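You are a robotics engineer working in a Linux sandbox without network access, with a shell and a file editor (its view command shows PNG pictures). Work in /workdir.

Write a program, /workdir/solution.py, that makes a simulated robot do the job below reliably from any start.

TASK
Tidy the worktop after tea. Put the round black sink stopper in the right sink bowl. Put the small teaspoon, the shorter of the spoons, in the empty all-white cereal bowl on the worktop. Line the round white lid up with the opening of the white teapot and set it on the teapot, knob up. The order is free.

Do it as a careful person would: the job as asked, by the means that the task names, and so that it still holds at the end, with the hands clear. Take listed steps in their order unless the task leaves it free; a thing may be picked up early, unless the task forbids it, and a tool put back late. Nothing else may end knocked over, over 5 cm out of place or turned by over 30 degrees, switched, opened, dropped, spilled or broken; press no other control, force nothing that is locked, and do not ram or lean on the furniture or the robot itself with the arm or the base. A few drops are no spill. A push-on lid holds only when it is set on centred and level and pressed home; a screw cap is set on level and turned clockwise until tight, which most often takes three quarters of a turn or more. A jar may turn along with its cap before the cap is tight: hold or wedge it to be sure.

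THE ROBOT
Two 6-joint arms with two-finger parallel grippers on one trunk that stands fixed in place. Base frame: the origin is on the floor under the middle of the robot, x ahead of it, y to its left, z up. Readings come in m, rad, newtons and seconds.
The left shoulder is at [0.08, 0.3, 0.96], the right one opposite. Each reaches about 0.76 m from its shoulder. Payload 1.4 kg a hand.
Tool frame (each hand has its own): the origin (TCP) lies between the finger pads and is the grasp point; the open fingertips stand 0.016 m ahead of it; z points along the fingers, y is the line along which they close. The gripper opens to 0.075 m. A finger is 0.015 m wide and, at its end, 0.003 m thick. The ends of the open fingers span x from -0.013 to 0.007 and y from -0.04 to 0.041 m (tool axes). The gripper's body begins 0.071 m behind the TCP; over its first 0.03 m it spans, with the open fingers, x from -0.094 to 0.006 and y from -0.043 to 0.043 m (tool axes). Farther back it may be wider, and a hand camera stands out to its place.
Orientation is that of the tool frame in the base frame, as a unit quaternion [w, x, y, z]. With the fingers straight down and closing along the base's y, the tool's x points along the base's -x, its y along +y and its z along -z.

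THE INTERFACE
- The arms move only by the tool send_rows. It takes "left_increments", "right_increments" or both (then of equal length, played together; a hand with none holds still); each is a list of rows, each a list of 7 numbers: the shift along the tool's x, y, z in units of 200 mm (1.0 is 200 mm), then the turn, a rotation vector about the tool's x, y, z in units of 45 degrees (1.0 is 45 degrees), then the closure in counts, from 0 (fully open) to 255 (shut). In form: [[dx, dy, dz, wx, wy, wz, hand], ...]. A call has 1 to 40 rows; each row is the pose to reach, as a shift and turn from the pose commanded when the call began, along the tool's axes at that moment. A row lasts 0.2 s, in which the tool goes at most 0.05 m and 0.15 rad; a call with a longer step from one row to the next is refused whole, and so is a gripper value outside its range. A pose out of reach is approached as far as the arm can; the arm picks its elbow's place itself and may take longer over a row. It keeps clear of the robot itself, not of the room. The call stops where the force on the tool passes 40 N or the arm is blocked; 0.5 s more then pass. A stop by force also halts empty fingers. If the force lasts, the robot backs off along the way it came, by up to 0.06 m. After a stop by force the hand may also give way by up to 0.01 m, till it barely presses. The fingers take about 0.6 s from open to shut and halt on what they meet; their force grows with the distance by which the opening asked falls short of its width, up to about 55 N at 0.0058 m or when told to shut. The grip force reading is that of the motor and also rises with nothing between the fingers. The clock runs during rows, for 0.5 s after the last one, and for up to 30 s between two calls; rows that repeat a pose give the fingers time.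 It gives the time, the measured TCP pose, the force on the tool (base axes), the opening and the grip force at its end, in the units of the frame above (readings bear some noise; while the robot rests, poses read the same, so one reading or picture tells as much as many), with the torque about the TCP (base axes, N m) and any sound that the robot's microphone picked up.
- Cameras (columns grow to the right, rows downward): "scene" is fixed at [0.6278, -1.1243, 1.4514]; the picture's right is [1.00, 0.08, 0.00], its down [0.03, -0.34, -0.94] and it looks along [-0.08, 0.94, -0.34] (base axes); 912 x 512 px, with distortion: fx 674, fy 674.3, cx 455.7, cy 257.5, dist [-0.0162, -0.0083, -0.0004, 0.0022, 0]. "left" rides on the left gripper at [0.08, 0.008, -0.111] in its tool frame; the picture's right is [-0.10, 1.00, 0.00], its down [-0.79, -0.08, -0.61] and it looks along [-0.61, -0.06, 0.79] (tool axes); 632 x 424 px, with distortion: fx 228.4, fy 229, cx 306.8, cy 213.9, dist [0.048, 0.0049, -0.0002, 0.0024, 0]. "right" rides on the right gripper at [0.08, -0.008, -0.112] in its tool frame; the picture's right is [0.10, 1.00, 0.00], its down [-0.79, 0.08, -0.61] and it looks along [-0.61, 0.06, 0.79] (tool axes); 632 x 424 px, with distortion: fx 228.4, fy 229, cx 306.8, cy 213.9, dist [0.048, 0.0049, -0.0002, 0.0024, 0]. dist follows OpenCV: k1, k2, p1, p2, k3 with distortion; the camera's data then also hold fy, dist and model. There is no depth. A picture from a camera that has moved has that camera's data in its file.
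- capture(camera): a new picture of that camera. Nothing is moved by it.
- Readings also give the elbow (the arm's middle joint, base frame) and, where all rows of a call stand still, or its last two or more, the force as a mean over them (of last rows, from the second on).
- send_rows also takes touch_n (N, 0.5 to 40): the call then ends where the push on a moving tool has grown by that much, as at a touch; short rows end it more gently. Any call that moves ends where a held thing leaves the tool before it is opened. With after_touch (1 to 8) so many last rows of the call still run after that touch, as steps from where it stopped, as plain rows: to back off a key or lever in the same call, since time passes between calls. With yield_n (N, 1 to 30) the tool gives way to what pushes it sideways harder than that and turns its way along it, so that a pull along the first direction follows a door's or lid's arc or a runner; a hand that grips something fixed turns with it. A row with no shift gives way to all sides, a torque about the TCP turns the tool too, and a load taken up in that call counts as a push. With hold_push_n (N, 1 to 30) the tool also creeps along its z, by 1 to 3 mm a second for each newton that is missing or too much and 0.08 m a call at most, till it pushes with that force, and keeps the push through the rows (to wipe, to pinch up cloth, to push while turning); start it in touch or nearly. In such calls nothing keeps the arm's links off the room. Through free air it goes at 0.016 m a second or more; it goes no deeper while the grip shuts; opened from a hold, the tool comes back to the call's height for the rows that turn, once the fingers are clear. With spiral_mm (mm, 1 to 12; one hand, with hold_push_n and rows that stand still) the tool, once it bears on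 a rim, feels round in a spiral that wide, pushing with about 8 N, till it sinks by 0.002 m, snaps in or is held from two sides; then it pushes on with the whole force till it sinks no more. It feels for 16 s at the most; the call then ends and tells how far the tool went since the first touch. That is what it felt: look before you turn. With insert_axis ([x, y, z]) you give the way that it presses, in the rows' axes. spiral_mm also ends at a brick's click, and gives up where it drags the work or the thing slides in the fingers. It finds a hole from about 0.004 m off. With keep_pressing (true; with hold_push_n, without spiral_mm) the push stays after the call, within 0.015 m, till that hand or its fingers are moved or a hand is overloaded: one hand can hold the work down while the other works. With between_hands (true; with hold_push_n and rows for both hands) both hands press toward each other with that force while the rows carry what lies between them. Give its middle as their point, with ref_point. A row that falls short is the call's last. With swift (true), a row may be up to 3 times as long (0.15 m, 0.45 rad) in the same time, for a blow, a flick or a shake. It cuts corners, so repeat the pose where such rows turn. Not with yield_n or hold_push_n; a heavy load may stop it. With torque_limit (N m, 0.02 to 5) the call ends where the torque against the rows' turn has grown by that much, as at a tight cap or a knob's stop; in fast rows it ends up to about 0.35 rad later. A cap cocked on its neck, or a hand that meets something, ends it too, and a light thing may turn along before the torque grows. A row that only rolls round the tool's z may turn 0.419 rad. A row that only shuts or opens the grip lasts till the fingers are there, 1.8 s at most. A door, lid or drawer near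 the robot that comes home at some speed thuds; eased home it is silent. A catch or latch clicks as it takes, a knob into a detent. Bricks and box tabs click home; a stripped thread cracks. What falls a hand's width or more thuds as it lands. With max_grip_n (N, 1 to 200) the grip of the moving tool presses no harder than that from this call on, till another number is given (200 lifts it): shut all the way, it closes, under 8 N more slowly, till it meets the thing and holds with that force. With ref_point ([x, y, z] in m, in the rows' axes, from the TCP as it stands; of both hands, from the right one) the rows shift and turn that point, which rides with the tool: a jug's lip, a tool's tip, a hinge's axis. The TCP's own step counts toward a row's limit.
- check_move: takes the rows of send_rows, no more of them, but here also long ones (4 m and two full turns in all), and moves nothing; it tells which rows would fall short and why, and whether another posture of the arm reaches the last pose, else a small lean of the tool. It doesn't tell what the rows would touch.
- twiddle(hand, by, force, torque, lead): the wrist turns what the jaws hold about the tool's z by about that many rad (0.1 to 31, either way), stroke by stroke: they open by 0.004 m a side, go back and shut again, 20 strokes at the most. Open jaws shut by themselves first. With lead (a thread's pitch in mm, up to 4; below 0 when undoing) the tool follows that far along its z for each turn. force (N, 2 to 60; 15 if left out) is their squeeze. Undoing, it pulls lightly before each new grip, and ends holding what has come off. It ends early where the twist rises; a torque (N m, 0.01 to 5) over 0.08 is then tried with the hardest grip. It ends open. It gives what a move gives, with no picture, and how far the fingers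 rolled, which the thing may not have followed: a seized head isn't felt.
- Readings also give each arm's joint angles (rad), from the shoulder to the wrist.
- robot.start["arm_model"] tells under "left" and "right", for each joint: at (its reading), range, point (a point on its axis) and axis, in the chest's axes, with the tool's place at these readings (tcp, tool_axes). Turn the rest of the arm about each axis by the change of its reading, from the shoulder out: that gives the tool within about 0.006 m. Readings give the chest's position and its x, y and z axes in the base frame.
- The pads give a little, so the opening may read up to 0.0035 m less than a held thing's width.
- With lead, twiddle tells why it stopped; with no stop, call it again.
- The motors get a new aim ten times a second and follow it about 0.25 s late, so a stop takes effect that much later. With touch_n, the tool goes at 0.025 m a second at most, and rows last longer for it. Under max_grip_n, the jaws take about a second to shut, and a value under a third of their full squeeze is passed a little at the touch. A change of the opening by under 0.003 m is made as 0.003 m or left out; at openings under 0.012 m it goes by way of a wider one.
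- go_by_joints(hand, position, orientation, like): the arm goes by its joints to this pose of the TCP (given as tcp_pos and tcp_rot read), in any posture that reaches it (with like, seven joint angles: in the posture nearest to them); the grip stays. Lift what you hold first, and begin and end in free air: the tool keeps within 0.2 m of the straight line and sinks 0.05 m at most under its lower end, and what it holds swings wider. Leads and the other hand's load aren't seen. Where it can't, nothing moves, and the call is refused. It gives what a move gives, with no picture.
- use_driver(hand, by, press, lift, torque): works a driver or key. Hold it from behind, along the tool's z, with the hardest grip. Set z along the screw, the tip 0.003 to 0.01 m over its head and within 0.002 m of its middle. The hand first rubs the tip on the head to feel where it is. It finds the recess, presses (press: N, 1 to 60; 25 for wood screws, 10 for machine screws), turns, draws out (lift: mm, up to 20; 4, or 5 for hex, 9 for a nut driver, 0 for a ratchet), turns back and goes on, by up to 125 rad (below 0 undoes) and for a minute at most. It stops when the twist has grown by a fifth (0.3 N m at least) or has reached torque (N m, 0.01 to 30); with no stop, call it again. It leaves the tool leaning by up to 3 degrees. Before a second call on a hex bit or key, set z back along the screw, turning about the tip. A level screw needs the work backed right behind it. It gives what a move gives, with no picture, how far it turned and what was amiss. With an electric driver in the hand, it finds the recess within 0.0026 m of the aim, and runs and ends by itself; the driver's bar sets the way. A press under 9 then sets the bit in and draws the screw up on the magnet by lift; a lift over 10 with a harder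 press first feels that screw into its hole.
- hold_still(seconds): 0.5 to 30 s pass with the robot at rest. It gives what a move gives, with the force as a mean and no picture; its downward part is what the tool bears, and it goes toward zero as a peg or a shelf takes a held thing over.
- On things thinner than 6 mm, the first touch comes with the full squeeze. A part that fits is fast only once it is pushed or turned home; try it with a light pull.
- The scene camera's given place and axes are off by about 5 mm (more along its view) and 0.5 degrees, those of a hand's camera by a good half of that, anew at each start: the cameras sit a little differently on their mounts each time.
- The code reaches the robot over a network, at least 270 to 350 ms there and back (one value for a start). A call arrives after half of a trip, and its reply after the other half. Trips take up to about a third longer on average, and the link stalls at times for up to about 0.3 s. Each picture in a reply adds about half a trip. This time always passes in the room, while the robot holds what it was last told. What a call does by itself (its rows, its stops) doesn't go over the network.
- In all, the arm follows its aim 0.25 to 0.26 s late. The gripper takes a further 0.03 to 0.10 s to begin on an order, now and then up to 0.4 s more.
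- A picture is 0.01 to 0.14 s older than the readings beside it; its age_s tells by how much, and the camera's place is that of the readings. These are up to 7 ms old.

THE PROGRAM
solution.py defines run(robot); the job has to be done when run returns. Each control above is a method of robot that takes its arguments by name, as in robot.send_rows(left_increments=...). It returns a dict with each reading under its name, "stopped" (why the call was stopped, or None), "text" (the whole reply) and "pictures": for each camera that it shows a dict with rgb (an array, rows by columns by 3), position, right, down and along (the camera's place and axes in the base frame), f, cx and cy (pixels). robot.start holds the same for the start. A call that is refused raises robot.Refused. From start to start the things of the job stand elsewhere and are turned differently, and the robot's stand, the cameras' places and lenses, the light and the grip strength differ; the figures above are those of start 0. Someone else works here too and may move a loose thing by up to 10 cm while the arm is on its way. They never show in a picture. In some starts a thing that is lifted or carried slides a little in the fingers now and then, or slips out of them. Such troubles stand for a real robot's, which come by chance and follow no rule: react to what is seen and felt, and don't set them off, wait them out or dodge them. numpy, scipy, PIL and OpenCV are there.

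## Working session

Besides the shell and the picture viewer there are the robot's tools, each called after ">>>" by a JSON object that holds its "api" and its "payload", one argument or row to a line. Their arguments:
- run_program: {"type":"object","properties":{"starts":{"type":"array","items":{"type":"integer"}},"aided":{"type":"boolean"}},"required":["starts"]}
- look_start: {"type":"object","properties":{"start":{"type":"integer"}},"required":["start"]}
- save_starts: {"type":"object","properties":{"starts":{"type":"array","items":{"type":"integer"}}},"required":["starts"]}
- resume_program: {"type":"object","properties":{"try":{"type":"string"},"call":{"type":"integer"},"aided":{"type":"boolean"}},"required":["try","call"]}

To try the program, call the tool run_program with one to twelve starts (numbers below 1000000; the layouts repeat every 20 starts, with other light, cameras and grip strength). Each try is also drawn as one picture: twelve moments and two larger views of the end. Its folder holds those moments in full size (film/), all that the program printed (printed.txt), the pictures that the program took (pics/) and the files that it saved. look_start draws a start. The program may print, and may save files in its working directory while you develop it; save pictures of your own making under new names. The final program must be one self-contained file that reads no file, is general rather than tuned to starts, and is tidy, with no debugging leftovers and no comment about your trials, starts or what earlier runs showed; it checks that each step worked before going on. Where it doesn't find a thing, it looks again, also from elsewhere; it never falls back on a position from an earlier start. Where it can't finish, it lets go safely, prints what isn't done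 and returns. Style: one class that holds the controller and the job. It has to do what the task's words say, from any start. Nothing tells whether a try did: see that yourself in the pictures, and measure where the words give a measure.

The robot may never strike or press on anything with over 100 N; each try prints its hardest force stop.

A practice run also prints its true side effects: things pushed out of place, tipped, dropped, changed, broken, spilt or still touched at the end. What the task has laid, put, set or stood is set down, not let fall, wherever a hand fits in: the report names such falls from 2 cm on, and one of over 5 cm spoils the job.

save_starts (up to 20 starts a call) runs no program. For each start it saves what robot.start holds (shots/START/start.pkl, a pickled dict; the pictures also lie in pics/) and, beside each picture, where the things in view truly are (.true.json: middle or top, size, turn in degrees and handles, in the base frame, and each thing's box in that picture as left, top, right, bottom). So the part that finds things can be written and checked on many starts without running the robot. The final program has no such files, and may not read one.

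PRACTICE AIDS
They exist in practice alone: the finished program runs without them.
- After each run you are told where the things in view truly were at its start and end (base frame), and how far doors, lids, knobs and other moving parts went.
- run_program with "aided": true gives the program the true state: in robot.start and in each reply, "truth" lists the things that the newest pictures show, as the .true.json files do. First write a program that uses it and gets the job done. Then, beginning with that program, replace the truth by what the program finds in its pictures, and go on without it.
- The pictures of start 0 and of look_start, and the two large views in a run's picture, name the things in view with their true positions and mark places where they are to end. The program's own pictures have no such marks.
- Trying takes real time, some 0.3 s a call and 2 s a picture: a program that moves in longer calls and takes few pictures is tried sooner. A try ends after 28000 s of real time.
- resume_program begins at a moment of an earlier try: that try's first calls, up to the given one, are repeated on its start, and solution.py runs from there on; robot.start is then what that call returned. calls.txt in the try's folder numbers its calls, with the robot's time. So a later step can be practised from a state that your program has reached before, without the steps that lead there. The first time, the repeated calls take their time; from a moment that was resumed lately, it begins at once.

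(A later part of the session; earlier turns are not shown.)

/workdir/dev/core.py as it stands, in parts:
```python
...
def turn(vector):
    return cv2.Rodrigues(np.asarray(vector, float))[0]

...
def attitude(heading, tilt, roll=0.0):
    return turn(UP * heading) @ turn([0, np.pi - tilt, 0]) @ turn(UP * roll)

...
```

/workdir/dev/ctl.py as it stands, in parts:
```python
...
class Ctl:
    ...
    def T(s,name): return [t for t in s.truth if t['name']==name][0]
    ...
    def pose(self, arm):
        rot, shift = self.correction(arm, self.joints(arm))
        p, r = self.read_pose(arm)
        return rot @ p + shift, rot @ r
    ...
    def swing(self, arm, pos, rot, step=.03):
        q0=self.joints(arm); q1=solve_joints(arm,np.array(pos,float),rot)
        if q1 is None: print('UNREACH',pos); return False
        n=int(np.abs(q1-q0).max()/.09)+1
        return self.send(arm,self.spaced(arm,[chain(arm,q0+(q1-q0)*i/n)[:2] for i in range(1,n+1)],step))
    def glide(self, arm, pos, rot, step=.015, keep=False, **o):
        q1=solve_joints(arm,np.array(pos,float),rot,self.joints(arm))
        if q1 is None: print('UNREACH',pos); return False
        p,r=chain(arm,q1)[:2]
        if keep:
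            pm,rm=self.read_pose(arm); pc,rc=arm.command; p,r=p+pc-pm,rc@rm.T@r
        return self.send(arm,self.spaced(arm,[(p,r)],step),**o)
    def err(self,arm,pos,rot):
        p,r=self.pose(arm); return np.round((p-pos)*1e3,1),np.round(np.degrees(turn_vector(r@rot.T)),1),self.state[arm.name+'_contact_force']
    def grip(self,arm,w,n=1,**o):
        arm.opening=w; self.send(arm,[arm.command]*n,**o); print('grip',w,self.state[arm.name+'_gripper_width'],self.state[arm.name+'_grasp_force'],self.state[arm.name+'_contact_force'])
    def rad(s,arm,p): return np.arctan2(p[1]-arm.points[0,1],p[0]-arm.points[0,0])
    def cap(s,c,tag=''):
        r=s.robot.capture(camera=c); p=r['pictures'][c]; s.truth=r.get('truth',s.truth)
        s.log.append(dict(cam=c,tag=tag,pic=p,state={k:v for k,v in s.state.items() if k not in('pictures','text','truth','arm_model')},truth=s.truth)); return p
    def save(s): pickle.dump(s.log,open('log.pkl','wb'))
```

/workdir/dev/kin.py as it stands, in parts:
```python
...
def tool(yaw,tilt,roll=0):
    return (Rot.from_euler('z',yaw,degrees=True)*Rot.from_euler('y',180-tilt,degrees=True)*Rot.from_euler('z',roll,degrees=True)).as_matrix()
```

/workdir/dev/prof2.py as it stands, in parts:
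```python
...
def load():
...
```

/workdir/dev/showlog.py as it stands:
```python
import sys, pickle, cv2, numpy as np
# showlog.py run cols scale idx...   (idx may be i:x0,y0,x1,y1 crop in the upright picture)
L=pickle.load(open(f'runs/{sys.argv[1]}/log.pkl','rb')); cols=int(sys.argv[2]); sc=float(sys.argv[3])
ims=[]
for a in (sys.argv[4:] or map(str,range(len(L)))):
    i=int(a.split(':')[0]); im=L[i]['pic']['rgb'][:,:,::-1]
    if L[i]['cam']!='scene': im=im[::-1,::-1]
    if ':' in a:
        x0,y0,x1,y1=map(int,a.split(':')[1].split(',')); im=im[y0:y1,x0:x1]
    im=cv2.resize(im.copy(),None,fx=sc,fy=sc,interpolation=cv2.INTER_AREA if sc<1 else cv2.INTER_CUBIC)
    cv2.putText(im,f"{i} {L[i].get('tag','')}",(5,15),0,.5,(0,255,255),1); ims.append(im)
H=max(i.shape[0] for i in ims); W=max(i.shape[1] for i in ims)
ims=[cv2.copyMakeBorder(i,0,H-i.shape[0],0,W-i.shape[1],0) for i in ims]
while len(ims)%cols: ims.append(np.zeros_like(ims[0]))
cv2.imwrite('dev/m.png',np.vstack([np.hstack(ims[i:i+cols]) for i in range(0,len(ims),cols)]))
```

```bash
cd /workdir
cat > solution.py <<'E'
import sys; sys.path.insert(0,'/workdir/dev')
from ctl import *
D=np.radians
np.set_printoptions(suppress=True,precision=4)
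def run(robot):
    b=Ctl(robot); L,R=b.left,b.right
    R.offsets=D([0.4,0.46,-0.59,0.4,0.56,-4.7]); L.offsets=D([0.58,-0.98,1.64,-1.81,0.44,-2.65])
    for a in(L,R):
        p,r=b.pose(a); b.glide(a,[.28,p[1],1.0],attitude(0,D(5)),.03)
    def settle(a,p,r,n=2,step=.01):
        b.glide(a,p,r,step,keep=True)
        for i in range(n): b.glide(a,p,r,keep=True)
        print('   at',b.err(a,p,r))
    def lid(tag):
        b.cap('right',tag); b.cap('scene',tag); t=b.T('teapot lid'); p,r=b.pose(R)
        print(tag,t['centre'],'tilt',t['tilt'],'knob',t['handles'][0],'tcp',p,'pot',b.T('teapot')['centre'],b.T('teapot')['yaw']); return np.array(t['centre']),np.array(t['handles'][0])
    b.swing(R,[.33,-.15,1.05],attitude(0,D(60)))
    r=attitude(0,D(80)); c,k=lid('first'); k=np.r_[c[:2],.945]
    R.opening=.05
    b.swing(R,k+[-.05,0,.04],r); settle(R,k+[-.04,0,.01],r,1); c,_=lid('pre'); k=np.r_[c[:2],.945]
    settle(R,k,r); lid('around')
    b.grip(R,0); lid('gripped')
    b.glide(R,k+[0,0,.03],r); lid('lifted')
    b.glide(R,k+[0,0,.15],r,.025)
    axis=np.array(b.T('teapot')['centre'])+[.0044,0,0]; r=attitude(b.rad(R,axis),D(80)); seat=np.r_[axis[:2],1.056]
    b.glide(R,seat+[-.06,-.03,.06],r,.025); lid('near')
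    for off in([0,0],[0,.003],[0,.006],[.005,0],[-.005,0],[0,-.009]):
        print('==== off',off)
        settle(R,seat+[0,0,.025],r,1); c,k=lid('hover')
        tgt=b.pose(R)[0]+np.r_[axis[:2]+off-c[:2],0]; settle(R,tgt,r,1); c,k=lid('hover2')
        tgt[2]=b.pose(R)[0][2]-(c[2]-.020-1.0212)
        b.glide(R,tgt-[0,0,.002],r,.005,keep=True); print(b.err(R,tgt,r)); lid('down')
        b.grip(R,.04); c,k=lid('open')
        settle(R,np.r_[k[:2],k[2]-.001],r,1); b.grip(R,0)
        b.glide(R,b.pose(R)[0]+[0,0,.03],r)
    b.save()
E
```

```text
(no output)
```

>>> {"api": "run_program", "payload": {
  "starts": [0],
  "aided": true
}}

```text
start 0: the program ran to its end; ended at 136 s after 133 calls; force stops 0; side effects: teapot lid is still touched; picture: runs/006_start0/film.png
truly, at the start (base frame, m): sink stopper middle [0.427, 0.199, 0.918], turned 68.0 degrees; teaspoon middle [0.532, -0.207, 0.917], turned -73.0 degrees; cereal bowl middle [0.7, -0.18, 0.944], turned -90.0 degrees; teapot lid middle [0.436, -0.019, 0.93], turned -46.0 degrees; teapot middle [0.696, -0.01, 0.969], turned 0.0 degrees; dishwasher program dial middle [0.39, -0.221, 0.777], turned to 0.0 degrees (shut 0.0, open 240.0); dishwasher power button middle [0.399, -0.163, 0.771], slid to -0.0 (shut 0.0, open 0.002); dishwasher start button middle [0.399, -0.499, 0.771], slid to -0.0 (shut 0.0, open 0.002); dirty mug middle [0.53, -0.518, 0.957], turned -90.0 degrees; right sink cupboard door middle [0.411, 0.219, 0.495], turned to 0.0 degrees (shut 0.0, open 100.0); dirty mug middle [0.51, -0.668, 0.957], turned -90.0 degrees; dirty fork middle [0.672, -0.49, 0.921], turned -86.0 degrees; dishwasher door middle [0.436, -0.261, 0.467], turned to -0.0 degrees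 (shut 0.0, open 88.0)
truly, at the end (base frame, m): sink stopper middle [0.427, 0.199, 0.918], turned 68.0 degrees; teaspoon middle [0.532, -0.207, 0.917], turned -73.0 degrees; cereal bowl middle [0.7, -0.18, 0.944], turned -90.0 degrees; teapot lid middle [0.698, -0.011, 1.063], turned -22.0 degrees; teapot middle [0.697, -0.01, 0.969], turned 0.0 degrees; disposer button middle [0.88, -0.075, 0.923], slid to -0.0 (shut 0.0, open 0.006); soap dish middle [0.912, 0.143, 0.92], turned -90.0 degrees; lid middle [1.035, -0.135, 1.111], turned -78.0 degrees; washing-up liquid middle [1.035, -0.135, 1.014], turned -78.0 degrees; soap pump collar middle [0.926, 0.269, 0.959], turned to 0.0 degrees (shut 0.0, open 70.0); soap pump middle [0.92, 0.285, 0.991], slid to -0.0 (shut 0.0, open 0.014)
truly, parts that move: dishwasher program dial turns from 0 (shut) to 240 (open) degrees: 0 at the start, 0 to 0 on the way, 0 at the end; dishwasher power button slides from 0 (shut) to 2 (open) mm: -0 at the start, -0 to -0 on the way, -0 at the end; dishwasher start button slides from 0 (shut) to 2 (open) mm: -0 at the start, -0 to -0 on the way, -0 at the end; right sink cupboard door turns from 0 (shut) to 100 (open) degrees: 0 at the start, 0 to 0 on the way, 0 at the end; dishwasher door turns from 0 (shut) to 88 (open) degrees: -0 at the start, -0 to -0 on the way, -0 at the end; disposer button slides from 0 (shut) to 6 (open) mm: -0 at the start, -0 to -0 on the way, -0 at the end; soap pump slides from 0 (shut) to 14 (open) mm: -0 at the start, -0 to -0 on the way, -0 at the end; soap pump collar turns from 0 (shut) to 70 (open) degrees: 0 at the start, 0 to 0 on the way, 0 at the end
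0.0103  1.0762] pot [0.696, -0.01, 0.969] 0.0
   at (array([-0. ,  0.7,  1.5]), array([ 0.2, -0.2,  0.3]), [-6.1, -1.8, -1.0])
hover2 [0.705, -0.009, 1.065] tilt 0 knob [0.705, -0.009, 1.08] tcp [ 0.7064 -0.0127  1.0777] pot [0.696, -0.01, 0.969] 0.0
(array([4.8, 1.8, 4.9]), array([ 0.9, -1.8,  0.2]), [6.6, 2.6, 2.4])
down [0.711, -0.007, 1.046] tilt 2 knob [0.71, -0.008, 1.062] tcp [ 0.7113 -0.0116  1.0588] pot [0.696, -0.01, 0.969] 0.0
grip 0.04 0.0396 0.1 [5.5, 3.0, 1.7]
open [0.702, -0.009, 1.04] tilt 6 knob [0.7, -0.01, 1.056] tcp [ 0.7112 -0.0115  1.0588] pot [0.696, -0.01, 0.969] 0.0
   at (array([ 0.9, -1.2, -3.7]), array([ 0. ,  0.1, -0.1]), [12.9, 5.2, 0.1])
grip 0 0.0184 55.1 [5.5, 2.9, -0.9]
==== off [-0.005, 0]
   at (array([ 0.7, -0. , -6.2]), array([-0.3,  0.3,  0.1]), [2.4, 1.2, 1.4])
hover [0.701, -0.008, 1.061] tilt 4 knob [0.7, -0.009, 1.077] tcp [ 0.7011 -0.01    1.0748] pot [0.697, -0.01, 0.969] 0.0
   at (array([ 1.3, -0.5, -0.6]), array([ 0. , -0.1,  0.1]), [13.7, 6.4, 1.5])
hover2 [0.696, -0.01, 1.057] tilt 3 knob [0.695, -0.01, 1.073] tcp [ 0.6968 -0.0125  1.0743] pot [0.697, -0.01, 0.969] 0.0
(array([-0.9,  0.8,  4.2]), array([ 0.2, -0.5,  0.3]), [1.0, -0.3, -0.8])
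down [0.695, -0.01, 1.046] tilt 4 knob [0.694, -0.011, 1.062] tcp [ 0.6946 -0.0112  1.0626] pot [0.697, -0.01, 0.969] 0.0
grip 0.04 0.0402 0.2 [0.6, 0.2, -2.4]
open [0.697, -0.011, 1.039] tilt 0 knob [0.697, -0.011, 1.055] tcp [ 0.6946 -0.0114  1.0628] pot [0.697, -0.01, 0.969] 0.0
   at (array([-1.3,  0.5, 10.7]), array([ 0.4, -1.2,  0.1]), [1.3, 0.8, 0.9])
grip 0 0.0184 54.5 [-6.7, -2.4, 1.7]
==== off [0, -0.009]
   at (array([0.1, 0.4, 0.5]), array([ 0.1,  0.1, -0. ]), [0.9, -0.5, 1.1])
hover [0.701, -0.007, 1.055] tilt 1 knob [0.701, -0.007, 1.071] tcp [ 0.7005 -0.0096  1.0815] pot [0.696, -0.01, 0.969] 0.0
   at (array([  0.1,   2.7, -10.3]), array([-0.3,  0.7,  0.5]), [8.5, 4.5, 1.3])
hover2 [0.699, -0.014, 1.044] tilt 1 knob [0.7, -0.014, 1.06] tcp [ 0.7    -0.0189  1.0712] pot [0.697, -0.01, 0.969] 0.0
(array([-0.1, -2.5,  4.9]), array([ 0. , -0.2, -0. ]), [7.8, 4.4, 1.4])
down [0.699, -0.019, 1.046] tilt 0 knob [0.699, -0.019, 1.062] tcp [ 0.6997 -0.0241  1.0733] pot [0.697, -0.01, 0.969] 0.0
grip 0.04 0.0404 0.1 [7.3, 3.6, 1.4]
open [0.7, -0.013, 1.04] tilt 8 knob [0.7, -0.01, 1.056] tcp [ 0.7006 -0.0244  1.0782] pot [0.697, -0.01, 0.969] 0.0
   at (array([ 0.5, -1.5, -1.6]), array([-0.2,  0.1, -0.3]), [-13.2, -5.7, -3.2])
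grip 0 0.0186 54.6 [-1.4, -1.5, 0.5]
```

```bash
cd /workdir; head -60 runs/006_start0/printed.txt | cut -c1-170; python3 dev/showlog.py 006_start0 2 1 2 4 6 8 12 16
```

```text
first [0.436, -0.019, 0.93] tilt 0 knob [0.436, -0.019, 0.946] tcp [ 0.3307 -0.1499  1.0485] pot [0.696, -0.01, 0.969] 0.0
   at (array([ 0.2, -0.6, -1.2]), array([-0.2, -0.3,  0. ]), [-1.1, -0.6, 1.4])
pre [0.436, -0.019, 0.93] tilt 0 knob [0.436, -0.019, 0.946] tcp [ 0.3962 -0.0196  0.9538] pot [0.696, -0.01, 0.969] 0.0
   at (array([0.8, 0.7, 0.6]), array([ 0.2, -0.1,  0.2]), [-2.1, -0.4, 0.6])
around [0.436, -0.019, 0.93] tilt 0 knob [0.436, -0.019, 0.946] tcp [ 0.4368 -0.0183  0.9456] pot [0.696, -0.01, 0.969] 0.0
grip 0 0.0184 54.7 [-1.6, -1.2, 1.0]
gripped [0.436, -0.017, 0.93] tilt 0 knob [0.436, -0.017, 0.946] tcp [ 0.4372 -0.0191  0.9459] pot [0.696, -0.01, 0.969] 0.0
lifted [0.433, -0.02, 0.948] tilt 2 knob [0.434, -0.02, 0.963] tcp [ 0.4342 -0.0207  0.9642] pot [0.696, -0.01, 0.969] 0.0
near [0.635, -0.038, 1.09] tilt 1 knob [0.635, -0.038, 1.105] tcp [ 0.6375 -0.041   1.1118] pot [0.696, -0.01, 0.969] 0.0
==== off [0, 0]
   at (array([0.1, 0.5, 0.9]), array([-0. , -0.2,  0.1]), [3.0, 1.5, 1.7])
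hover [0.7, -0.008, 1.058] tilt 0 knob [0.7, -0.008, 1.074] tcp [ 0.7005 -0.0095  1.0819] pot [0.696, -0.01, 0.969] 0.0
   at (array([-0. ,  0.1, -1.6]), array([-0.2,  0.2, -0. ]), [-2.6, -1.3, -1.3])
hover2 [0.699, -0.008, 1.057] tilt 0 knob [0.699, -0.008, 1.072] tcp [ 0.7009 -0.0114  1.0803] pot [0.696, -0.01, 0.969] 0.0
(array([ 1.7,  0.7, -1. ]), array([ 0.3, -0.5, -0.1]), [11.9, 5.3, 4.3])
down [0.701, -0.007, 1.039] tilt 0 knob [0.701, -0.007, 1.055] tcp [ 0.7027 -0.0109  1.0636] pot [0.696, -0.01, 0.969] 0.0
grip 0.04 0.0404 0.0 [6.0, 3.3, 1.1]
open [0.702, -0.007, 1.039] tilt 0 knob [0.702, -0.007, 1.055] tcp [ 0.7035 -0.0105  1.0618] pot [0.696, -0.01, 0.969] 0.0
   at (array([-0.1, -1.1,  5.2]), array([ 0.2, -0.4,  0. ]), [2.6, 0.8, 0.0])
grip 0 0.0184 54.9 [-1.9, -1.6, 0.0]
==== off [0, 0.003]
   at (array([ 0.4,  0.8, -9.9]), array([-0.3,  0.8,  0.1]), [16.0, 7.8, 2.7])
hover [0.7, -0.008, 1.051] tilt 1 knob [0.7, -0.008, 1.066] tcp [ 0.7008 -0.0092  1.0711] pot [0.696, -0.01, 0.969] 0.0
   at (array([-0.3, -0.3,  0.3]), array([ 0. , -0.1,  0.1]), [7.9, 3.0, 0.7])
hover2 [0.7, -0.007, 1.05] tilt 0 knob [0.7, -0.007, 1.066] tcp [ 0.7009 -0.0084  1.0714] pot [0.696, -0.01, 0.969] 0.0
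(array([-0.2, -0.5,  1.4]), array([-0.1, -0.2, -0.3]), [6.5, 2.1, 1.0])
down [0.701, -0.008, 1.043] tilt 0 knob [0.701, -0.008, 1.058] tcp [ 0.701  -0.0087  1.0639] pot [0.696, -0.01, 0.969] 0.0
grip 0.04 0.0404 0.0 [6.9, 3.6, 0.3]
open [0.701, -0.008, 1.039] tilt 0 knob [0.701, -0.008, 1.055] tcp [ 0.7015 -0.0084  1.0622] pot [0.696, -0.01, 0.969] 0.0
   at (array([-0.4, -0. ,  0.3]), array([ 0.2, -0.3, -0.1]), [12.1, 4.9, 3.3])
grip 0 0.0184 55.1 [6.4, 3.5, 1.1]
==== off [0, 0.006]
   at (array([ 0.3,  0.8, -5.7]), array([-0.2,  0.5,  0.2]), [0.5, -0.6, 0.8])
hover [0.699, -0.007, 1.061] tilt 1 knob [0.699, -0.007, 1.077] tcp [ 0.7007 -0.0092  1.0753] pot [0.696, -0.01, 0.969] 0.0
   at (array([-0. , -1.2, -0.4]), array([ 0.1, -0.2, -0.1]), [-9.5, -5.1, -2.3])
hover2 [0.701, -0.007, 1.061] tilt 0 knob [0.701, -0.007, 1.077] tcp [ 0.7021 -0.0074  1.0749] pot [0.696, -0.01, 0.969] 0.0
(array([3.3, 0.1, 4.6]), array([ 0.3, -0.8, -0.4]), [3.0, 0.8, 2.2])
down [0.705, -0.006, 1.046] tilt 1 knob [0.705, -0.006, 1.061] tcp [ 0.7054 -0.0062  1.0597] pot [0.696, -0.01, 0.969] 0.0
grip 0.04 0.0404 0.0 [2.1, -0.7, 1.9]
open [0.701, -0.009, 1.04] tilt 6 knob [0.7, -0.01, 1.056] tcp [ 0.7054 -0.0062  1.0596] pot [0.696, -0.01, 0.969] 0.0
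   at (array([ 0.6,  0.2, -5.8]), array([-0.3,  0.2, -0.1]), [9.3, 3.5, 0.7])
grip 0 0.0184 55.8 [3.4, 1.6, -0.1]
==== off [0.005, 0]
   at (array([ 1.7, -0.3, -4.8]), array([-0.3,  0.4, -0. ]), [-7.4, -2.1, -3.0])
hover [0.701, -0.007, 1.063] tilt 1 knob [0.702, -0.007, 1.079] tcp [ 0.7021 -0.0103  1.0762] pot [0.696, -0.01, 0.969] 0.0
   at (array([-0. ,  0.7,  1.5]), array([ 0.2, -0.2,  0.3]), [-6.1, -1.8, -1.0])
hover2 [0.705, -0.009, 1.065] tilt 0 knob [0.705, -0.009, 1.08] tcp [ 0.7064 -0.0127  1.0777] pot [0.696, -0.01, 0.969] 0.0
(array([4.8, 1.8, 4.9]), array([ 0.9, -1.8,  0.2]), [6.6, 2.6, 2.4])
down [0.711, -0.007, 1.046] tilt 2 knob [0.71, -0.008, 1.062] tcp [ 0.7113 -0.0116  1.0588] pot [0.696, -0.01, 0.969] 0.0
grip 0.04 0.0396 0.1 [5.5, 3.0, 1.7]
open [0.702, -0.009, 1.04] tilt 6 knob [0.7, -0.01, 1.056] tcp [ 0.7112 -0.0115  1.0588] pot [0.696, -0.01, 0.969] 0.0
   at (array([ 0.9, -1.2, -3.7]), array([ 0. ,  0.1, -0.1]), [12.9, 5.2, 0.1])
grip 0 0.0184 55.1 [5.5, 2.9, -0.9]
==== off [-0.005, 0]
   at (array([ 0.7, -0. , -6.2]), array([-0.3,  0.3,  0.1]), [2.4, 1.2, 1.4])
hover [0.701, -0.008, 1.061] tilt 4 knob [0.7, -0.009, 1.077] tcp [ 0.7011 -0.01    1.0748] pot [0.697, -0.01, 0.969] 0.0
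   at (array([ 1.3, -0.5, -0.6]), array([ 0. , -0.1,  0.1]), [13.7, 6.4, 1.5])
hover2 [0.696, -0.01, 1.057] tilt 3 knob [0.695, -0.01, 1.073] tcp [ 0.6968 -0.0125  1.0743] pot [0.697, -0.01, 0.969] 0.0
(array([-0.9,  0.8,  4.2]), array([ 0.2, -0.5,  0.3]), [1.0, -0.3, -0.8])
down [0.695, -0.01, 1.046] tilt 4 knob [0.694, -0.011, 1.062] tcp [ 0.6946 -0.0112  1.0626] pot [0.697, -0.01, 0.969] 0.0
```

View /workdir/dev/m.png

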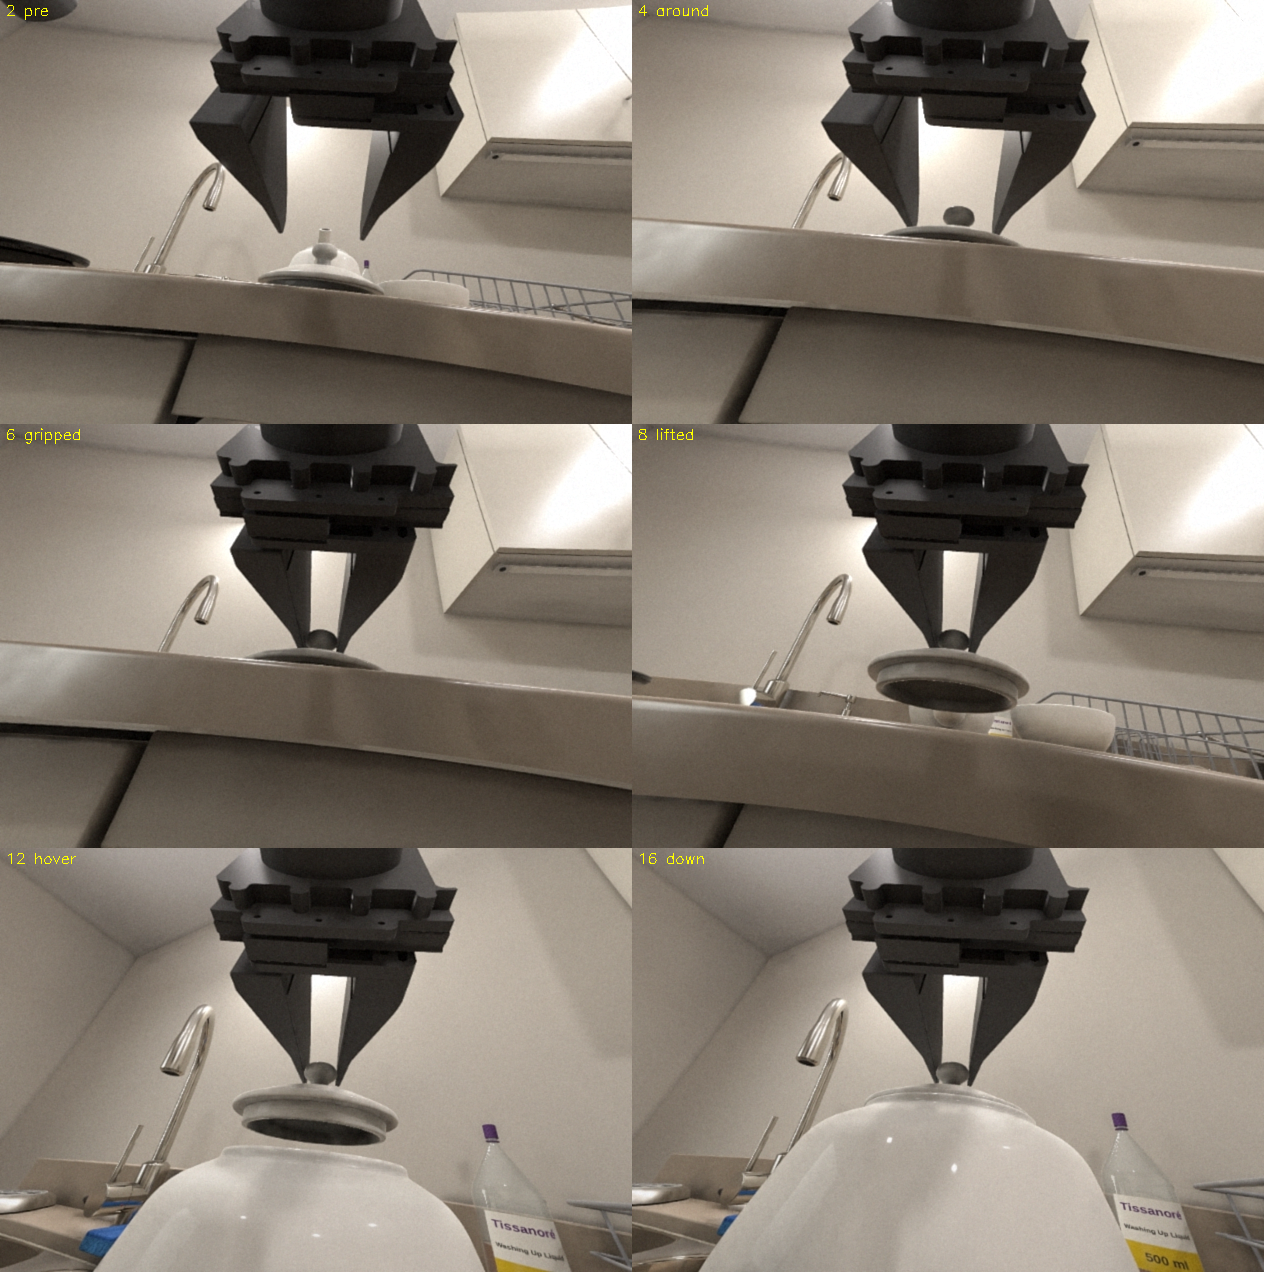

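```bash
cd /workdir
cat > solution.py <<'E'
import sys; sys.path.insert(0,'/workdir/dev')
from ctl import *
D=np.radians
np.set_printoptions(suppress=True,precision=4)
def run(robot):
    b=Ctl(robot); L,R=b.left,b.right
    R.offsets=D([0.4,0.46,-0.59,0.4,0.56,-4.7]); L.offsets=D([0.58,-0.98,1.64,-1.81,0.44,-2.65])
    for a in(L,R):
        p,r=b.pose(a); b.glide(a,[.28,p[1],1.0],attitude(0,D(5)),.03)
    def settle(a,p,r,n=2,step=.01):
        b.glide(a,p,r,step,keep=True)
        for i in range(n): b.glide(a,p,r,keep=True)
        print('   at',b.err(a,p,r))
    def see(a,name,tag):
        b.cap(a.name,tag); t=b.T(name); p,r=b.pose(a)
        print(tag,t['centre'],'tilt',t['tilt'],'yaw',t['yaw'],'tcp',p); return np.array(t['centre']),D(t['yaw'])
    b.swing(L,[.36,.22,1.02],attitude(0,D(10))); c,yaw=see(L,'sink stopper','first')
    hd=(yaw+np.pi/2+np.pi/2)%np.pi-np.pi/2
    r=attitude(hd,0); L.opening=.02
    b.swing(L,c+[0,0,.08],r); c,yaw=see(L,'sink stopper','above')
    settle(L,np.r_[c[:2],.955],r); c,yaw=see(L,'sink stopper','low')
    for z in(.945,.94,.936,.932,.928):
        b.glide(L,np.r_[c[:2],z],r,.005,keep=True); print(z,b.err(L,np.r_[c[:2],z],r))
    see(L,'sink stopper','down')
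    b.grip(L,0); see(L,'sink stopper','gripped')
    b.glide(L,np.r_[c[:2],.99],r); see(L,'sink stopper','lifted'); b.cap('scene'); b.grip(L,0)
    # spoon
    b.swing(R,[.42,-.22,1.04],attitude(0,D(15))); c,yaw=see(R,'teaspoon','first')
    u=np.array([np.cos(yaw),np.sin(yaw),0]); g=c-.025*u
    hd=(yaw+np.pi/2)%np.pi-np.pi/2
    r=turn(D(20)*np.array([-np.sin(hd),np.cos(hd),0])*0)@attitude(hd,0); R.opening=.03
    b.swing(R,np.r_[g[:2],.96],r); c,yaw=see(R,'teaspoon','above'); g=c-.025*u
    settle(R,np.r_[g[:2],.945],r); see(R,'teaspoon','low')
    for z in(.935,.93,.927):
        b.glide(R,np.r_[g[:2],z],r,.005,keep=True); print(z,b.err(R,np.r_[g[:2],z],r))
    see(R,'teaspoon','down'); b.grip(R,0); see(R,'teaspoon','gripped')
    b.glide(R,np.r_[g[:2]-[.03,0],.97],r); see(R,'teaspoon','lifted'); b.cap('scene'); b.grip(R,0)
    b.save()
E
```

```text
(no output)
```

>>> {"api": "run_program", "payload": {
  "starts": [0],
  "aided": true
}}

```text
start 0: the program ran to its end; ended at 32 s after 30 calls; force stops 0; side effects: stopper is still touched; picture: runs/007_start0/film.png
truly, at the start (base frame, m): sink stopper middle [0.427, 0.199, 0.918], turned 68.0 degrees; teaspoon middle [0.532, -0.207, 0.917], turned -73.0 degrees; cereal bowl middle [0.7, -0.18, 0.944], turned -90.0 degrees; teapot lid middle [0.436, -0.019, 0.93], turned -46.0 degrees; teapot middle [0.696, -0.01, 0.969], turned 0.0 degrees; dishwasher program dial middle [0.39, -0.221, 0.777], turned to 0.0 degrees (shut 0.0, open 240.0); dishwasher power button middle [0.399, -0.163, 0.771], slid to -0.0 (shut 0.0, open 0.002); dishwasher start button middle [0.399, -0.499, 0.771], slid to -0.0 (shut 0.0, open 0.002); dirty mug middle [0.53, -0.518, 0.957], turned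 -90.0 degrees; right sink cupboard door middle [0.411, 0.219, 0.495], turned to 0.0 degrees (shut 0.0, open 100.0); dirty mug middle [0.51, -0.668, 0.957], turned -90.0 degrees; dirty fork middle [0.672, -0.49, 0.921], turned -86.0 degrees; dishwasher door middle [0.436, -0.261, 0.467], turned to -0.0 degrees (shut 0.0, open 88.0)
truly, at the end (base frame, m): sink stopper middle [0.426, 0.199, 0.919], turned 68.0 degrees; teaspoon middle [0.532, -0.207, 0.917], turned -73.0 degrees; cereal bowl middle [0.7, -0.18, 0.944], turned -90.0 degrees; teapot lid middle [0.436, -0.019, 0.93], turned -46.0 degrees; teapot middle [0.696, -0.01, 0.969], turned 0.0 degrees; dishwasher program dial middle [0.39, -0.221, 0.777], turned to 0.0 degrees (shut 0.0, open 240.0); dishwasher power button middle [0.399, -0.163, 0.771], slid to -0.0 (shut 0.0, open 0.002); dirty mug middle [0.53, -0.518, 0.957], turned -90.0 degrees; dirty fork middle [0.672, -0.49, 0.921], turned -86.0 degrees; right sink cupboard door middle [0.411, 0.219, 0.495], turned to 0.0 degrees (shut 0.0, open 100.0); dirty spoon middle [0.718, -0.495, 0.919], turned -95.0 degrees
truly, parts that move: dishwasher program dial turns from 0 (shut) to 240 (open) degrees: 0 at the start, 0 to 0 on the way, 0 at the end; dishwasher power button slides from 0 (shut) to 2 (open) mm: -0 at the start, -0 to -0 on the way, -0 at the end; dishwasher start button slides from 0 (shut) to 2 (open) mm: -0 at the start, -0 to -0 on the way, -0 at the end; right sink cupboard door turns from 0 (shut) to 100 (open) degrees: 0 at the start, 0 to 0 on the way, 0 at the end; dishwasher door turns from 0 (shut) to 88 (open) degrees: -0 at the start, -0 to -0 on the way, -0 at the end
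first [0.427, 0.199, 0.918] tilt 0 yaw 68.0 tcp [0.3587 0.2203 1.0209]
UNREACH [0.427 0.199 0.998]
above [0.427, 0.199, 0.918] tilt 0 yaw 68.0 tcp [0.3587 0.2203 1.0209]
   at (array([-0. , -0.8,  0.5]), array([-0. ,  0.1,  0. ]), [-4.6, 1.5, -1.9])
low [0.427, 0.199, 0.918] tilt 0 yaw 68.0 tcp [0.427  0.1982 0.9555]
0.945 (array([ 1. , -0.4, -0.5]), array([-0. , -0. , -0.2]), [2.5, -0.2, 2.0])
0.94 (array([ 0.5, -0.4, -0.1]), array([ 0.1,  0.1, -0.2]), [3.4, -1.6, 2.3])
0.936 (array([-0.7,  0.2, -2.2]), array([ 0.2,  0.4, -0.2]), [2.5, -0.6, 2.2])
0.932 (array([ 0.3,  0.2, -2.9]), array([-0.1,  0.1, -0.1]), [5.6, -2.0, 1.7])
0.928 (array([0.4, 0.1, 1. ]), array([-0.1,  0.1, -0.1]), [5.6, -1.3, 2.6])
down [0.427, 0.199, 0.918] tilt 0 yaw 68.0 tcp [0.4274 0.1991 0.929 ]
grip 0 0.002 54.6 [3.6, -1.1, 1.7]
gripped [0.426, 0.199, 0.919] tilt 0 yaw 68.0 tcp [0.4259 0.1993 0.9294]
UNREACH [0.427 0.199 0.99 ]
lifted [0.426, 0.199, 0.919] tilt 0 yaw 68.0 tcp [0.4259 0.1993 0.9294]
grip 0 0.002 54.8 [3.0, -0.7, 1.9]
first [0.532, -0.207, 0.917] tilt 0 yaw -73.0 tcp [ 0.4184 -0.2208  1.0414]
UNREACH [ 0.5247 -0.1831  0.96  ]
above [0.532, -0.207, 0.917] tilt 0 yaw -73.0 tcp [ 0.4184 -0.2208  1.0414]
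UNREACH [ 0.5247 -0.1831  0.945 ]
UNREACH [ 0.5247 -0.1831  0.945 ]
UNREACH [ 0.5247 -0.1831  0.945 ]
   at (array([-106.3,  -37.7,   96.4]), array([ -9.4, -13.3,  72.8]), [-5.9, -1.8, -2.5])
low [0.532, -0.207, 0.917] tilt 0 yaw -73.0 tcp [ 0.4184 -0.2208  1.0414]
UNREACH [ 0.5247 -0.1831  0.935 ]
0.935 (array([-106.3,  -37.7,  106.4]), array([ -9.4, -13.3,  72.8]), [-5.9, -1.8, -2.5])
UNREACH [ 0.5247 -0.1831  0.93  ]
0.93 (array([-106.3,  -37.7,  111.4]), array([ -9.4, -13.3,  72.8]), [-5.9, -1.8, -2.5])
UNREACH [ 0.5247 -0.1831  0.927 ]
0.927 (array([-106.3,  -37.7,  114.4]), array([ -9.4, -13.3,  72.8]), [-5.9, -1.8, -2.5])
down [0.532, -0.207, 0.917] tilt 0 yaw -73.0 tcp [ 0.4184 -0.2208  1.0414]
grip 0 0.0 36.6 [-0.9, -1.5, -0.3]
gripped [0.532, -0.207, 0.917] tilt 0 yaw -73.0 tcp [ 0.4192 -0.2205  1.0422]
UNREACH [ 0.4947 -0.1831  0.97  ]
lifted [0.532, -0.207, 0.917] tilt 0 yaw -73.0 tcp [ 0.4192 -0.2205  1.0422]
grip 0 0.0 37.0 [-1.8, -0.8, -1.0]
```

```bash
cd /workdir
cat > dev/k2.py <<'E'
from types import SimpleNamespace as Rec
import cv2
import numpy as np
from scipy.optimize import least_squares
from scipy.spatial.transform import Rotation

UP = np.array([0.0, 0.0, 1.0])
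TOP = 0.91
LINKS = np.array([[.02, 0, 0], [0, 0, .264], [-.06, 0, .245], [0, 0, .074], [.044, 0, .1666]])

def unit(v):
    return v / (np.linalg.norm(v, axis=-1, keepdims=True) + 1e-12)

def about(axis, angle):
    """Rotation matrices about the x, y or z axis (0, 1, 2)."""
    i, j = (axis + 1) % 3, (axis + 2) % 3
    out = np.zeros(np.shape(angle) + (3, 3))
    out[..., axis, axis] = 1
    out[..., i, i] = out[..., j, j] = np.cos(angle)
    out[..., j, i], out[..., i, j] = np.sin(angle), -np.sin(angle)
    return out

def attitude(heading, tilt, roll=0.0, lean=0.0):
    return about(2, heading) @ about(0, lean) @ about(1, np.pi - tilt) @ about(2, roll)

def frames(arm, q):
    """Far end and orientation of turret, upper arm, forearm, wrist and tool."""
    q = np.moveaxis(q, -1, 0)
    turret = about(2, q[0])
    rots = [turret] + [turret @ about(1, pitch) for pitch in np.cumsum(q[1:4], 0)]
    rots.append(rots[-1] @ about(0, q[4] - np.pi / 2) @ about(2, q[5]))
    return arm.base + np.cumsum([rot @ link for rot, link in zip(rots, LINKS)], 0), rots

def tool_pose(arm, q):
    ends, rots = frames(arm, q)
    return ends[-1], rots[-1]

def solve_joints(arm, pos, rot):
    """Joint angles for tool poses, elbow up; out of reach the elbow comes out straighter than straight."""
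    hub = pos - rot @ LINKS[4] - arm.base
    swivel = np.arctan2(hub[..., 1], hub[..., 0])
    m = about(2, -swivel) @ rot
    pitch = np.arctan2(m[..., 0, 2], m[..., 2, 2]) % (2 * np.pi)
    _, upper, fore, wrist, _ = LINKS[:, 2] + 1j * LINKS[:, 0]
    span = hub[..., 2] + 1j * (np.hypot(hub[..., 0], hub[..., 1]) - LINKS[0, 0]) - wrist * np.exp(1j * pitch)
    cosine = (abs(span) ** 2 - abs(upper) ** 2 - abs(fore) ** 2) / (2 * abs(upper * fore))
    elbow = np.arccos(np.clip(cosine, -1, 1)) - np.angle(fore)
    shoulder = np.angle(span / (upper + fore * np.exp(1j * elbow)))
    return np.stack([swivel, shoulder, elbow, pitch - shoulder - elbow, np.arccos(np.clip(m[..., 1, 2], -1, 1)),
                     np.arctan2(m[..., 1, 0], m[..., 1, 1])], -1)
E
python3 - <<'E'
import sys; sys.path.insert(0,'dev')
import k2,pickle,glob
from k2 import *
np.set_printoptions(suppress=True,precision=4,linewidth=200)
S=[]
for f in glob.glob('runs/00[3-7]*/log.pkl'):
    for e in pickle.load(open(f,'rb')):
        for h,y in(('left',.3),('right',-.3)):
            s=e['state']; w,x,yy,z=s[h+'_tcp_rot']
            S.append((np.delete(s[h+'_joint angles'],2),np.array(s[h+'_tcp_pos'])-s['chest position']+[0,-y,0],Rotation.from_quat([x,yy,z,w]).as_matrix()))
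q,p,r=map(np.array,zip(*S)); arm=Rec(base=np.array([.06,0,0]))
P,R=tool_pose(arm,q); print(len(q),(P-p).mean(0)*1e3,(P-p).std(0)*1e3,np.abs(P-p).max(0)*1e3,np.abs(R-r).max())
Q=solve_joints(arm,P,R); ok=q[:,2]>.3; print(np.abs(Q-q)[ok].max(0))
def res(x):
    k2.LINKS[:]=[[x[0],0,0],[0,0,x[1]],[x[2],0,x[3]],[0,0,x[4]],[x[5],0,x[6]]]
    return (tool_pose(arm,q)[0]-p).ravel()*1e3
o=least_squares(res,[.02,.264,-.06,.245,.074,.044,.1666]); print(o.x,o.fun.std())
print([pickle.load(open(f'shots/{s}/start.pkl','rb'))['chest position'] for s in range(6)])
print(pickle.load(open(f'shots/1/start.pkl','rb'))['arm_model']['left'])
E
```

```text
302 [ 0.1881 24.4231 -0.2571] [ 0.2393 70.8954  0.325 ] [  0.731  403.0166   1.0522] 1.9960537885893206
[0. 0. 0. 0. 0. 0.]
[ 0.0144  0.2593 -0.067   0.2447  0.0566  0.0466  0.1867] 42.682887055888685
[[0.0001, -0.0001, 0.96], [0.0002, 0.0002, 0.9602], [0.0001, -0.0001, 0.9601], [0.0001, -0.0, 0.9601], [0.0001, -0.0, 0.96], [0.0, -0.0, 0.9602]]
{'at': [-0.00559, 0.08221, 0.0, 1.52402, 1.51966, 1.56556, -0.00454], 'range': [[-2.58309, 3.01942], [-1.53589, 2.05949], [0.0, 0.0], [0.03491, 3.05433], [-1.53589, 1.53589], [0.03491, 3.10669], [-2.05949, 2.05949]], 'point': [[0.06, 0.3, -0.0409], [0.08, 0.3001, 0.0], [0.08, 0.3001, 0.0], [0.1017, 0.3002, 0.2631], [0.3487, 0.3016, 0.3144], [0.3893, 0.3019, 0.241], [0.3504, 0.3015, 0.2051]], 'axis': [[0.0, 0.0, -1.0], [-0.0057, 1.0, 0.0], [0.0, 0.0, 0.0], [-0.0057, 1.0, 0.0], [-0.0057, 1.0, 0.0], [0.9999, 0.0057, 0.0157], [-0.0157, 0.0051, 0.9999]], 'slides': [False, False, False, False, False, False, False], 'tcp': [0.3084, 0.3007, 0.0734], 'tool_axes': [[-0.9999, -0.0011, -0.0157], [-0.001, 1.0, -0.0051], [0.0157, -0.0051, -0.9999]]}
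```

```bash
cd /workdir; python3 - <<'E'
import sys; sys.path.insert(0,'dev')
import k2,pickle,glob
from k2 import *
np.set_printoptions(suppress=True,precision=5,linewidth=200)
S=[]
for f in glob.glob('runs/00[3-7]*/log.pkl'):
    for e in pickle.load(open(f,'rb')):
        for h,y in(('left',.3),('right',-.3)):
            s=e['state']; w,x,yy,z=s[h+'_tcp_rot']; q=np.delete(s[h+'_joint angles'],2)
            if h=='left': q=q*[-1,1,1,1,-1,-1]+[0,0,0,0,np.pi,0]
            S.append((q,np.array(s[h+'_tcp_pos'])-[0,y,.96],Rotation.from_quat([x,yy,z,w]).as_matrix()))
q,p,r=map(np.array,zip(*S)); arm=Rec(base=np.array([.06,0,0]))
P,R=tool_pose(arm,q); print(len(q),(P-p).mean(0)*1e3,(P-p).std(0)*1e3,np.abs(P-p).max(0)*1e3,np.abs(R-r).max())
def res(x):
    k2.LINKS[:]=[[x[0],0,0],[0,0,x[1]],[x[2],0,x[3]],[0,0,x[4]],[x[5],0,x[6]]]
    return (tool_pose(arm,q)[0]-p).ravel()*1e3
o=least_squares(res,[.02,.264,-.06,.245,.074,.044,.1666]); print(o.x,o.fun.std())
E
```

```text
302 [ 0.10537 -0.0402  -0.25706] [0.2313  0.28454 0.32498] [0.65652 0.77159 1.05216] 0.003517092791432752
[ 0.01984  0.26398 -0.06007  0.2451   0.07403  0.04393  0.16634] 0.2756416508127148
```

```bash
cd /workdir; sed -i 's/\[.044, 0, .1666\]/[.044, 0, .1664]/' dev/k2.py
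cat > solution.py <<'E'
import sys,pickle; sys.path.insert(0,'/workdir/dev')
from k2 import *
D=np.radians
np.set_printoptions(suppress=True,precision=4)
def run(robot):
    arm=Rec(base=np.array([.06,-.3,.96])); st=[robot.start]; log=[]
    def read():
        s=st[0]; w,x,y,z=s['right_tcp_rot']; return np.array(s['right_tcp_pos']),Rotation.from_quat([x,y,z,w]).as_matrix()
    cmd=[read()]
    def go(p,r,step,tag,hold=0):
        q0=solve_joints(arm,*cmd[0]); q1=solve_joints(arm,np.array(p,float),r)
        n=int(max(np.abs(q1-q0).max()/.08,np.linalg.norm(cmd[0][0]-p)/step))+1
        P,R=tool_pose(arm,q0+(q1-q0)*np.r_[np.arange(1,n+1)/n,[1]*hold][:,None]); p0,r0=cmd[0]
        rows=[[*map(float,r0.T@(a-p0)/.2),*map(float,Rotation.from_matrix(r0.T@b).as_rotvec()/(np.pi/4)),0] for a,b in zip(P,R)]
        st[0]=robot.send_rows(right_increments=rows); cmd[0]=(P[-1],R[-1])
        if st[0]['stopped']: print('stopped',st[0]['stopped'])
        log.append((tag,q1,solve_joints(arm,*read()),P[-1],read()[0],st[0]['right_contact_force']))
    go([.28,-.3,1.0],attitude(0,D(5)),.03,'up')
    rng=np.random.default_rng(0)
    for tag,p,r in(('near',[.43,-.1,1.02],attitude(D(20),D(25))),('lid',[.43,-.1,1.05],attitude(0,D(80))),('far',[.70,-.03,1.13],attitude(D(23),D(84)))):
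        p=np.array(p); go(p,r,.03,tag)
        for dz in(0,-.003,-.006,-.009,-.012,-.015,-.018,-.015,-.012,-.009,-.006,-.003,0,.003,.006): go(p+[0,0,dz],r,.005,tag+'z')
        for i in range(16): go(p+rng.normal(0,.003,3),r,.005,tag+'s')
        for i in range(10): go(p+rng.normal(0,.008,3),r,.005,tag+'m')
    pickle.dump(log,open('track.pkl','wb'))
E
```

```text
(no output)
```

>>> {"api": "run_program", "payload": {
  "starts": [0],
  "aided": true
}}

```text
start 0: the program ran to its end; ended at 177 s after 127 calls; force stops 0; side effects: none; picture: runs/008_start0/film.png
truly, at the start (base frame, m): sink stopper middle [0.427, 0.199, 0.918], turned 68.0 degrees; teaspoon middle [0.532, -0.207, 0.917], turned -73.0 degrees; cereal bowl middle [0.7, -0.18, 0.944], turned -90.0 degrees; teapot lid middle [0.436, -0.019, 0.93], turned -46.0 degrees; teapot middle [0.696, -0.01, 0.969], turned 0.0 degrees; dishwasher program dial middle [0.39, -0.221, 0.777], turned to 0.0 degrees (shut 0.0, open 240.0); dishwasher power button middle [0.399, -0.163, 0.771], slid to -0.0 (shut 0.0, open 0.002); dishwasher start button middle [0.399, -0.499, 0.771], slid to -0.0 (shut 0.0, open 0.002); dirty mug middle [0.53, -0.518, 0.957], turned -90.0 degrees; right sink cupboard door middle [0.411, 0.219, 0.495], turned to 0.0 degrees (shut 0.0, open 100.0); dirty mug middle [0.51, -0.668, 0.957], turned -90.0 degrees; dirty fork middle [0.672, -0.49, 0.921], turned -86.0 degrees; dishwasher door middle [0.436, -0.261, 0.467], turned to -0.0 degrees (shut 0.0, open 88.0)
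truly, at the end (base frame, m): sink stopper middle [0.427, 0.199, 0.918], turned 68.0 degrees; teaspoon middle [0.532, -0.207, 0.917], turned -73.0 degrees; cereal bowl middle [0.7, -0.18, 0.944], turned -90.0 degrees; teapot lid middle [0.436, -0.019, 0.93], turned -46.0 degrees; teapot middle [0.696, -0.01, 0.969], turned 0.0 degrees; disposer button middle [0.88, -0.075, 0.923], slid to -0.0 (shut 0.0, open 0.006); soap dish middle [0.912, 0.143, 0.92], turned -90.0 degrees; lid middle [1.035, -0.135, 1.111], turned -78.0 degrees; washing-up liquid middle [1.035, -0.135, 1.014], turned -78.0 degrees; right sink cupboard door middle [0.411, 0.219, 0.495], turned to 0.0 degrees (shut 0.0, open 100.0); soap pump middle [0.92, 0.285, 0.991], slid to -0.0 (shut 0.0, open 0.014); soap pump collar middle [0.926, 0.269, 0.959], turned to 0.0 degrees (shut 0.0, open 70.0)
truly, parts that move: dishwasher program dial turns from 0 (shut) to 240 (open) degrees: 0 at the start, 0 to 0 on the way, 0 at the end; dishwasher power button slides from 0 (shut) to 2 (open) mm: -0 at the start, -0 to -0 on the way, -0 at the end; dishwasher start button slides from 0 (shut) to 2 (open) mm: -0 at the start, -0 to -0 on the way, -0 at the end; right sink cupboard door turns from 0 (shut) to 100 (open) degrees: 0 at the start, 0 to 0 on the way, 0 at the end; dishwasher door turns from 0 (shut) to 88 (open) degrees: -0 at the start, -0 to -0 on the way, -0 at the end; disposer button slides from 0 (shut) to 6 (open) mm: -0 at the start, -0 to -0 on the way, -0 at the end; soap pump slides from 0 (shut) to 14 (open) mm: -0 at the start, -0 to -0 on the way, -0 at the end; soap pump collar turns from 0 (shut) to 70 (open) degrees: 0 at the start, 0 to 0 on the way, 0 at the end
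```

```bash
cd /workdir; cat > dev/plot.py <<'E'
import cv2,numpy as np
def plot(panels,W=1200,H=150,out='/workdir/dev/m.png'):
    im=np.full((H*len(panels),W,3),255,np.uint8); C=[(200,0,0),(0,0,220),(0,150,0),(0,0,0)]
    for k,(name,ys) in enumerate(panels):
        lo=min(np.min(y) for y in ys); hi=max(np.max(y) for y in ys)+1e-9
        f=lambda v:k*H+H-8-(np.asarray(v)-lo)/(hi-lo)*(H-22)
        if lo<0<hi: cv2.line(im,(0,int(f(0))),(W,int(f(0))),(200,200,200))
        for y,c in zip(ys,C):
            P=np.c_[np.linspace(10,W-10,len(y)),f(y)].astype(np.int32); cv2.polylines(im,[P],False,c,1,cv2.LINE_AA)
            for p in P: cv2.circle(im,tuple(map(int,p)),2,c,-1)
        cv2.putText(im,f'{name} {lo:.3g}..{hi:.3g}',(5,k*H+12),0,.45,(0,0,0)); cv2.line(im,(0,k*H),(W,k*H),(0,0,0))
    cv2.imwrite(out,im)
E
python3 - <<'E'
import sys,pickle; sys.path.insert(0,'dev')
from plot import *
L=pickle.load(open('runs/008_start0/track.pkl','rb'))[1:]
c=np.array([l[1] for l in L])*1e3; m=np.array([l[2] for l in L])*1e3
ref=np.repeat(c[::42],42,0)
plot([(f'q{j+1} mrad cmd(blue) meas(red)',[c[:,j]-ref[:,j],m[:,j]-ref[:,j]]) for j in range(6)],H=170)
np.set_printoptions(suppress=True,precision=1)
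for k in range(3):
    s=slice(42*k,42*k+42); e=(m-c)[s]; print(e.min(0),e.max(0)); pe=np.array([l[4]-l[3] for l in L[s]])*1e3; print('  pos',pe.min(0),pe.max(0))
E
```

```text
[ -4.7 -16.1 -12.6 -13.5  -7.7  -7.3] [ 6.7 20.5 16.2 11.   7.2  8.7]
  pos [-2.8 -1.9 -5.6] [2.4 1.9 5.1]
[ -9.5 -10.1  -9.6 -16.3 -15.1  -9.9] [ 6.5 12.8 15.8 16.2  6.6  3.3]
  pos [-3.8 -2.5 -7.1] [2.6 2.4 3.8]
[ -5.3 -30.9 -27.5 -19.9  -7.4   1.9] [ 5.1 29.1 25.6 22.8  6.7  6.8]
  pos [ -4.2  -2.5 -15.5] [ 3.6  3.9 13.2]
```

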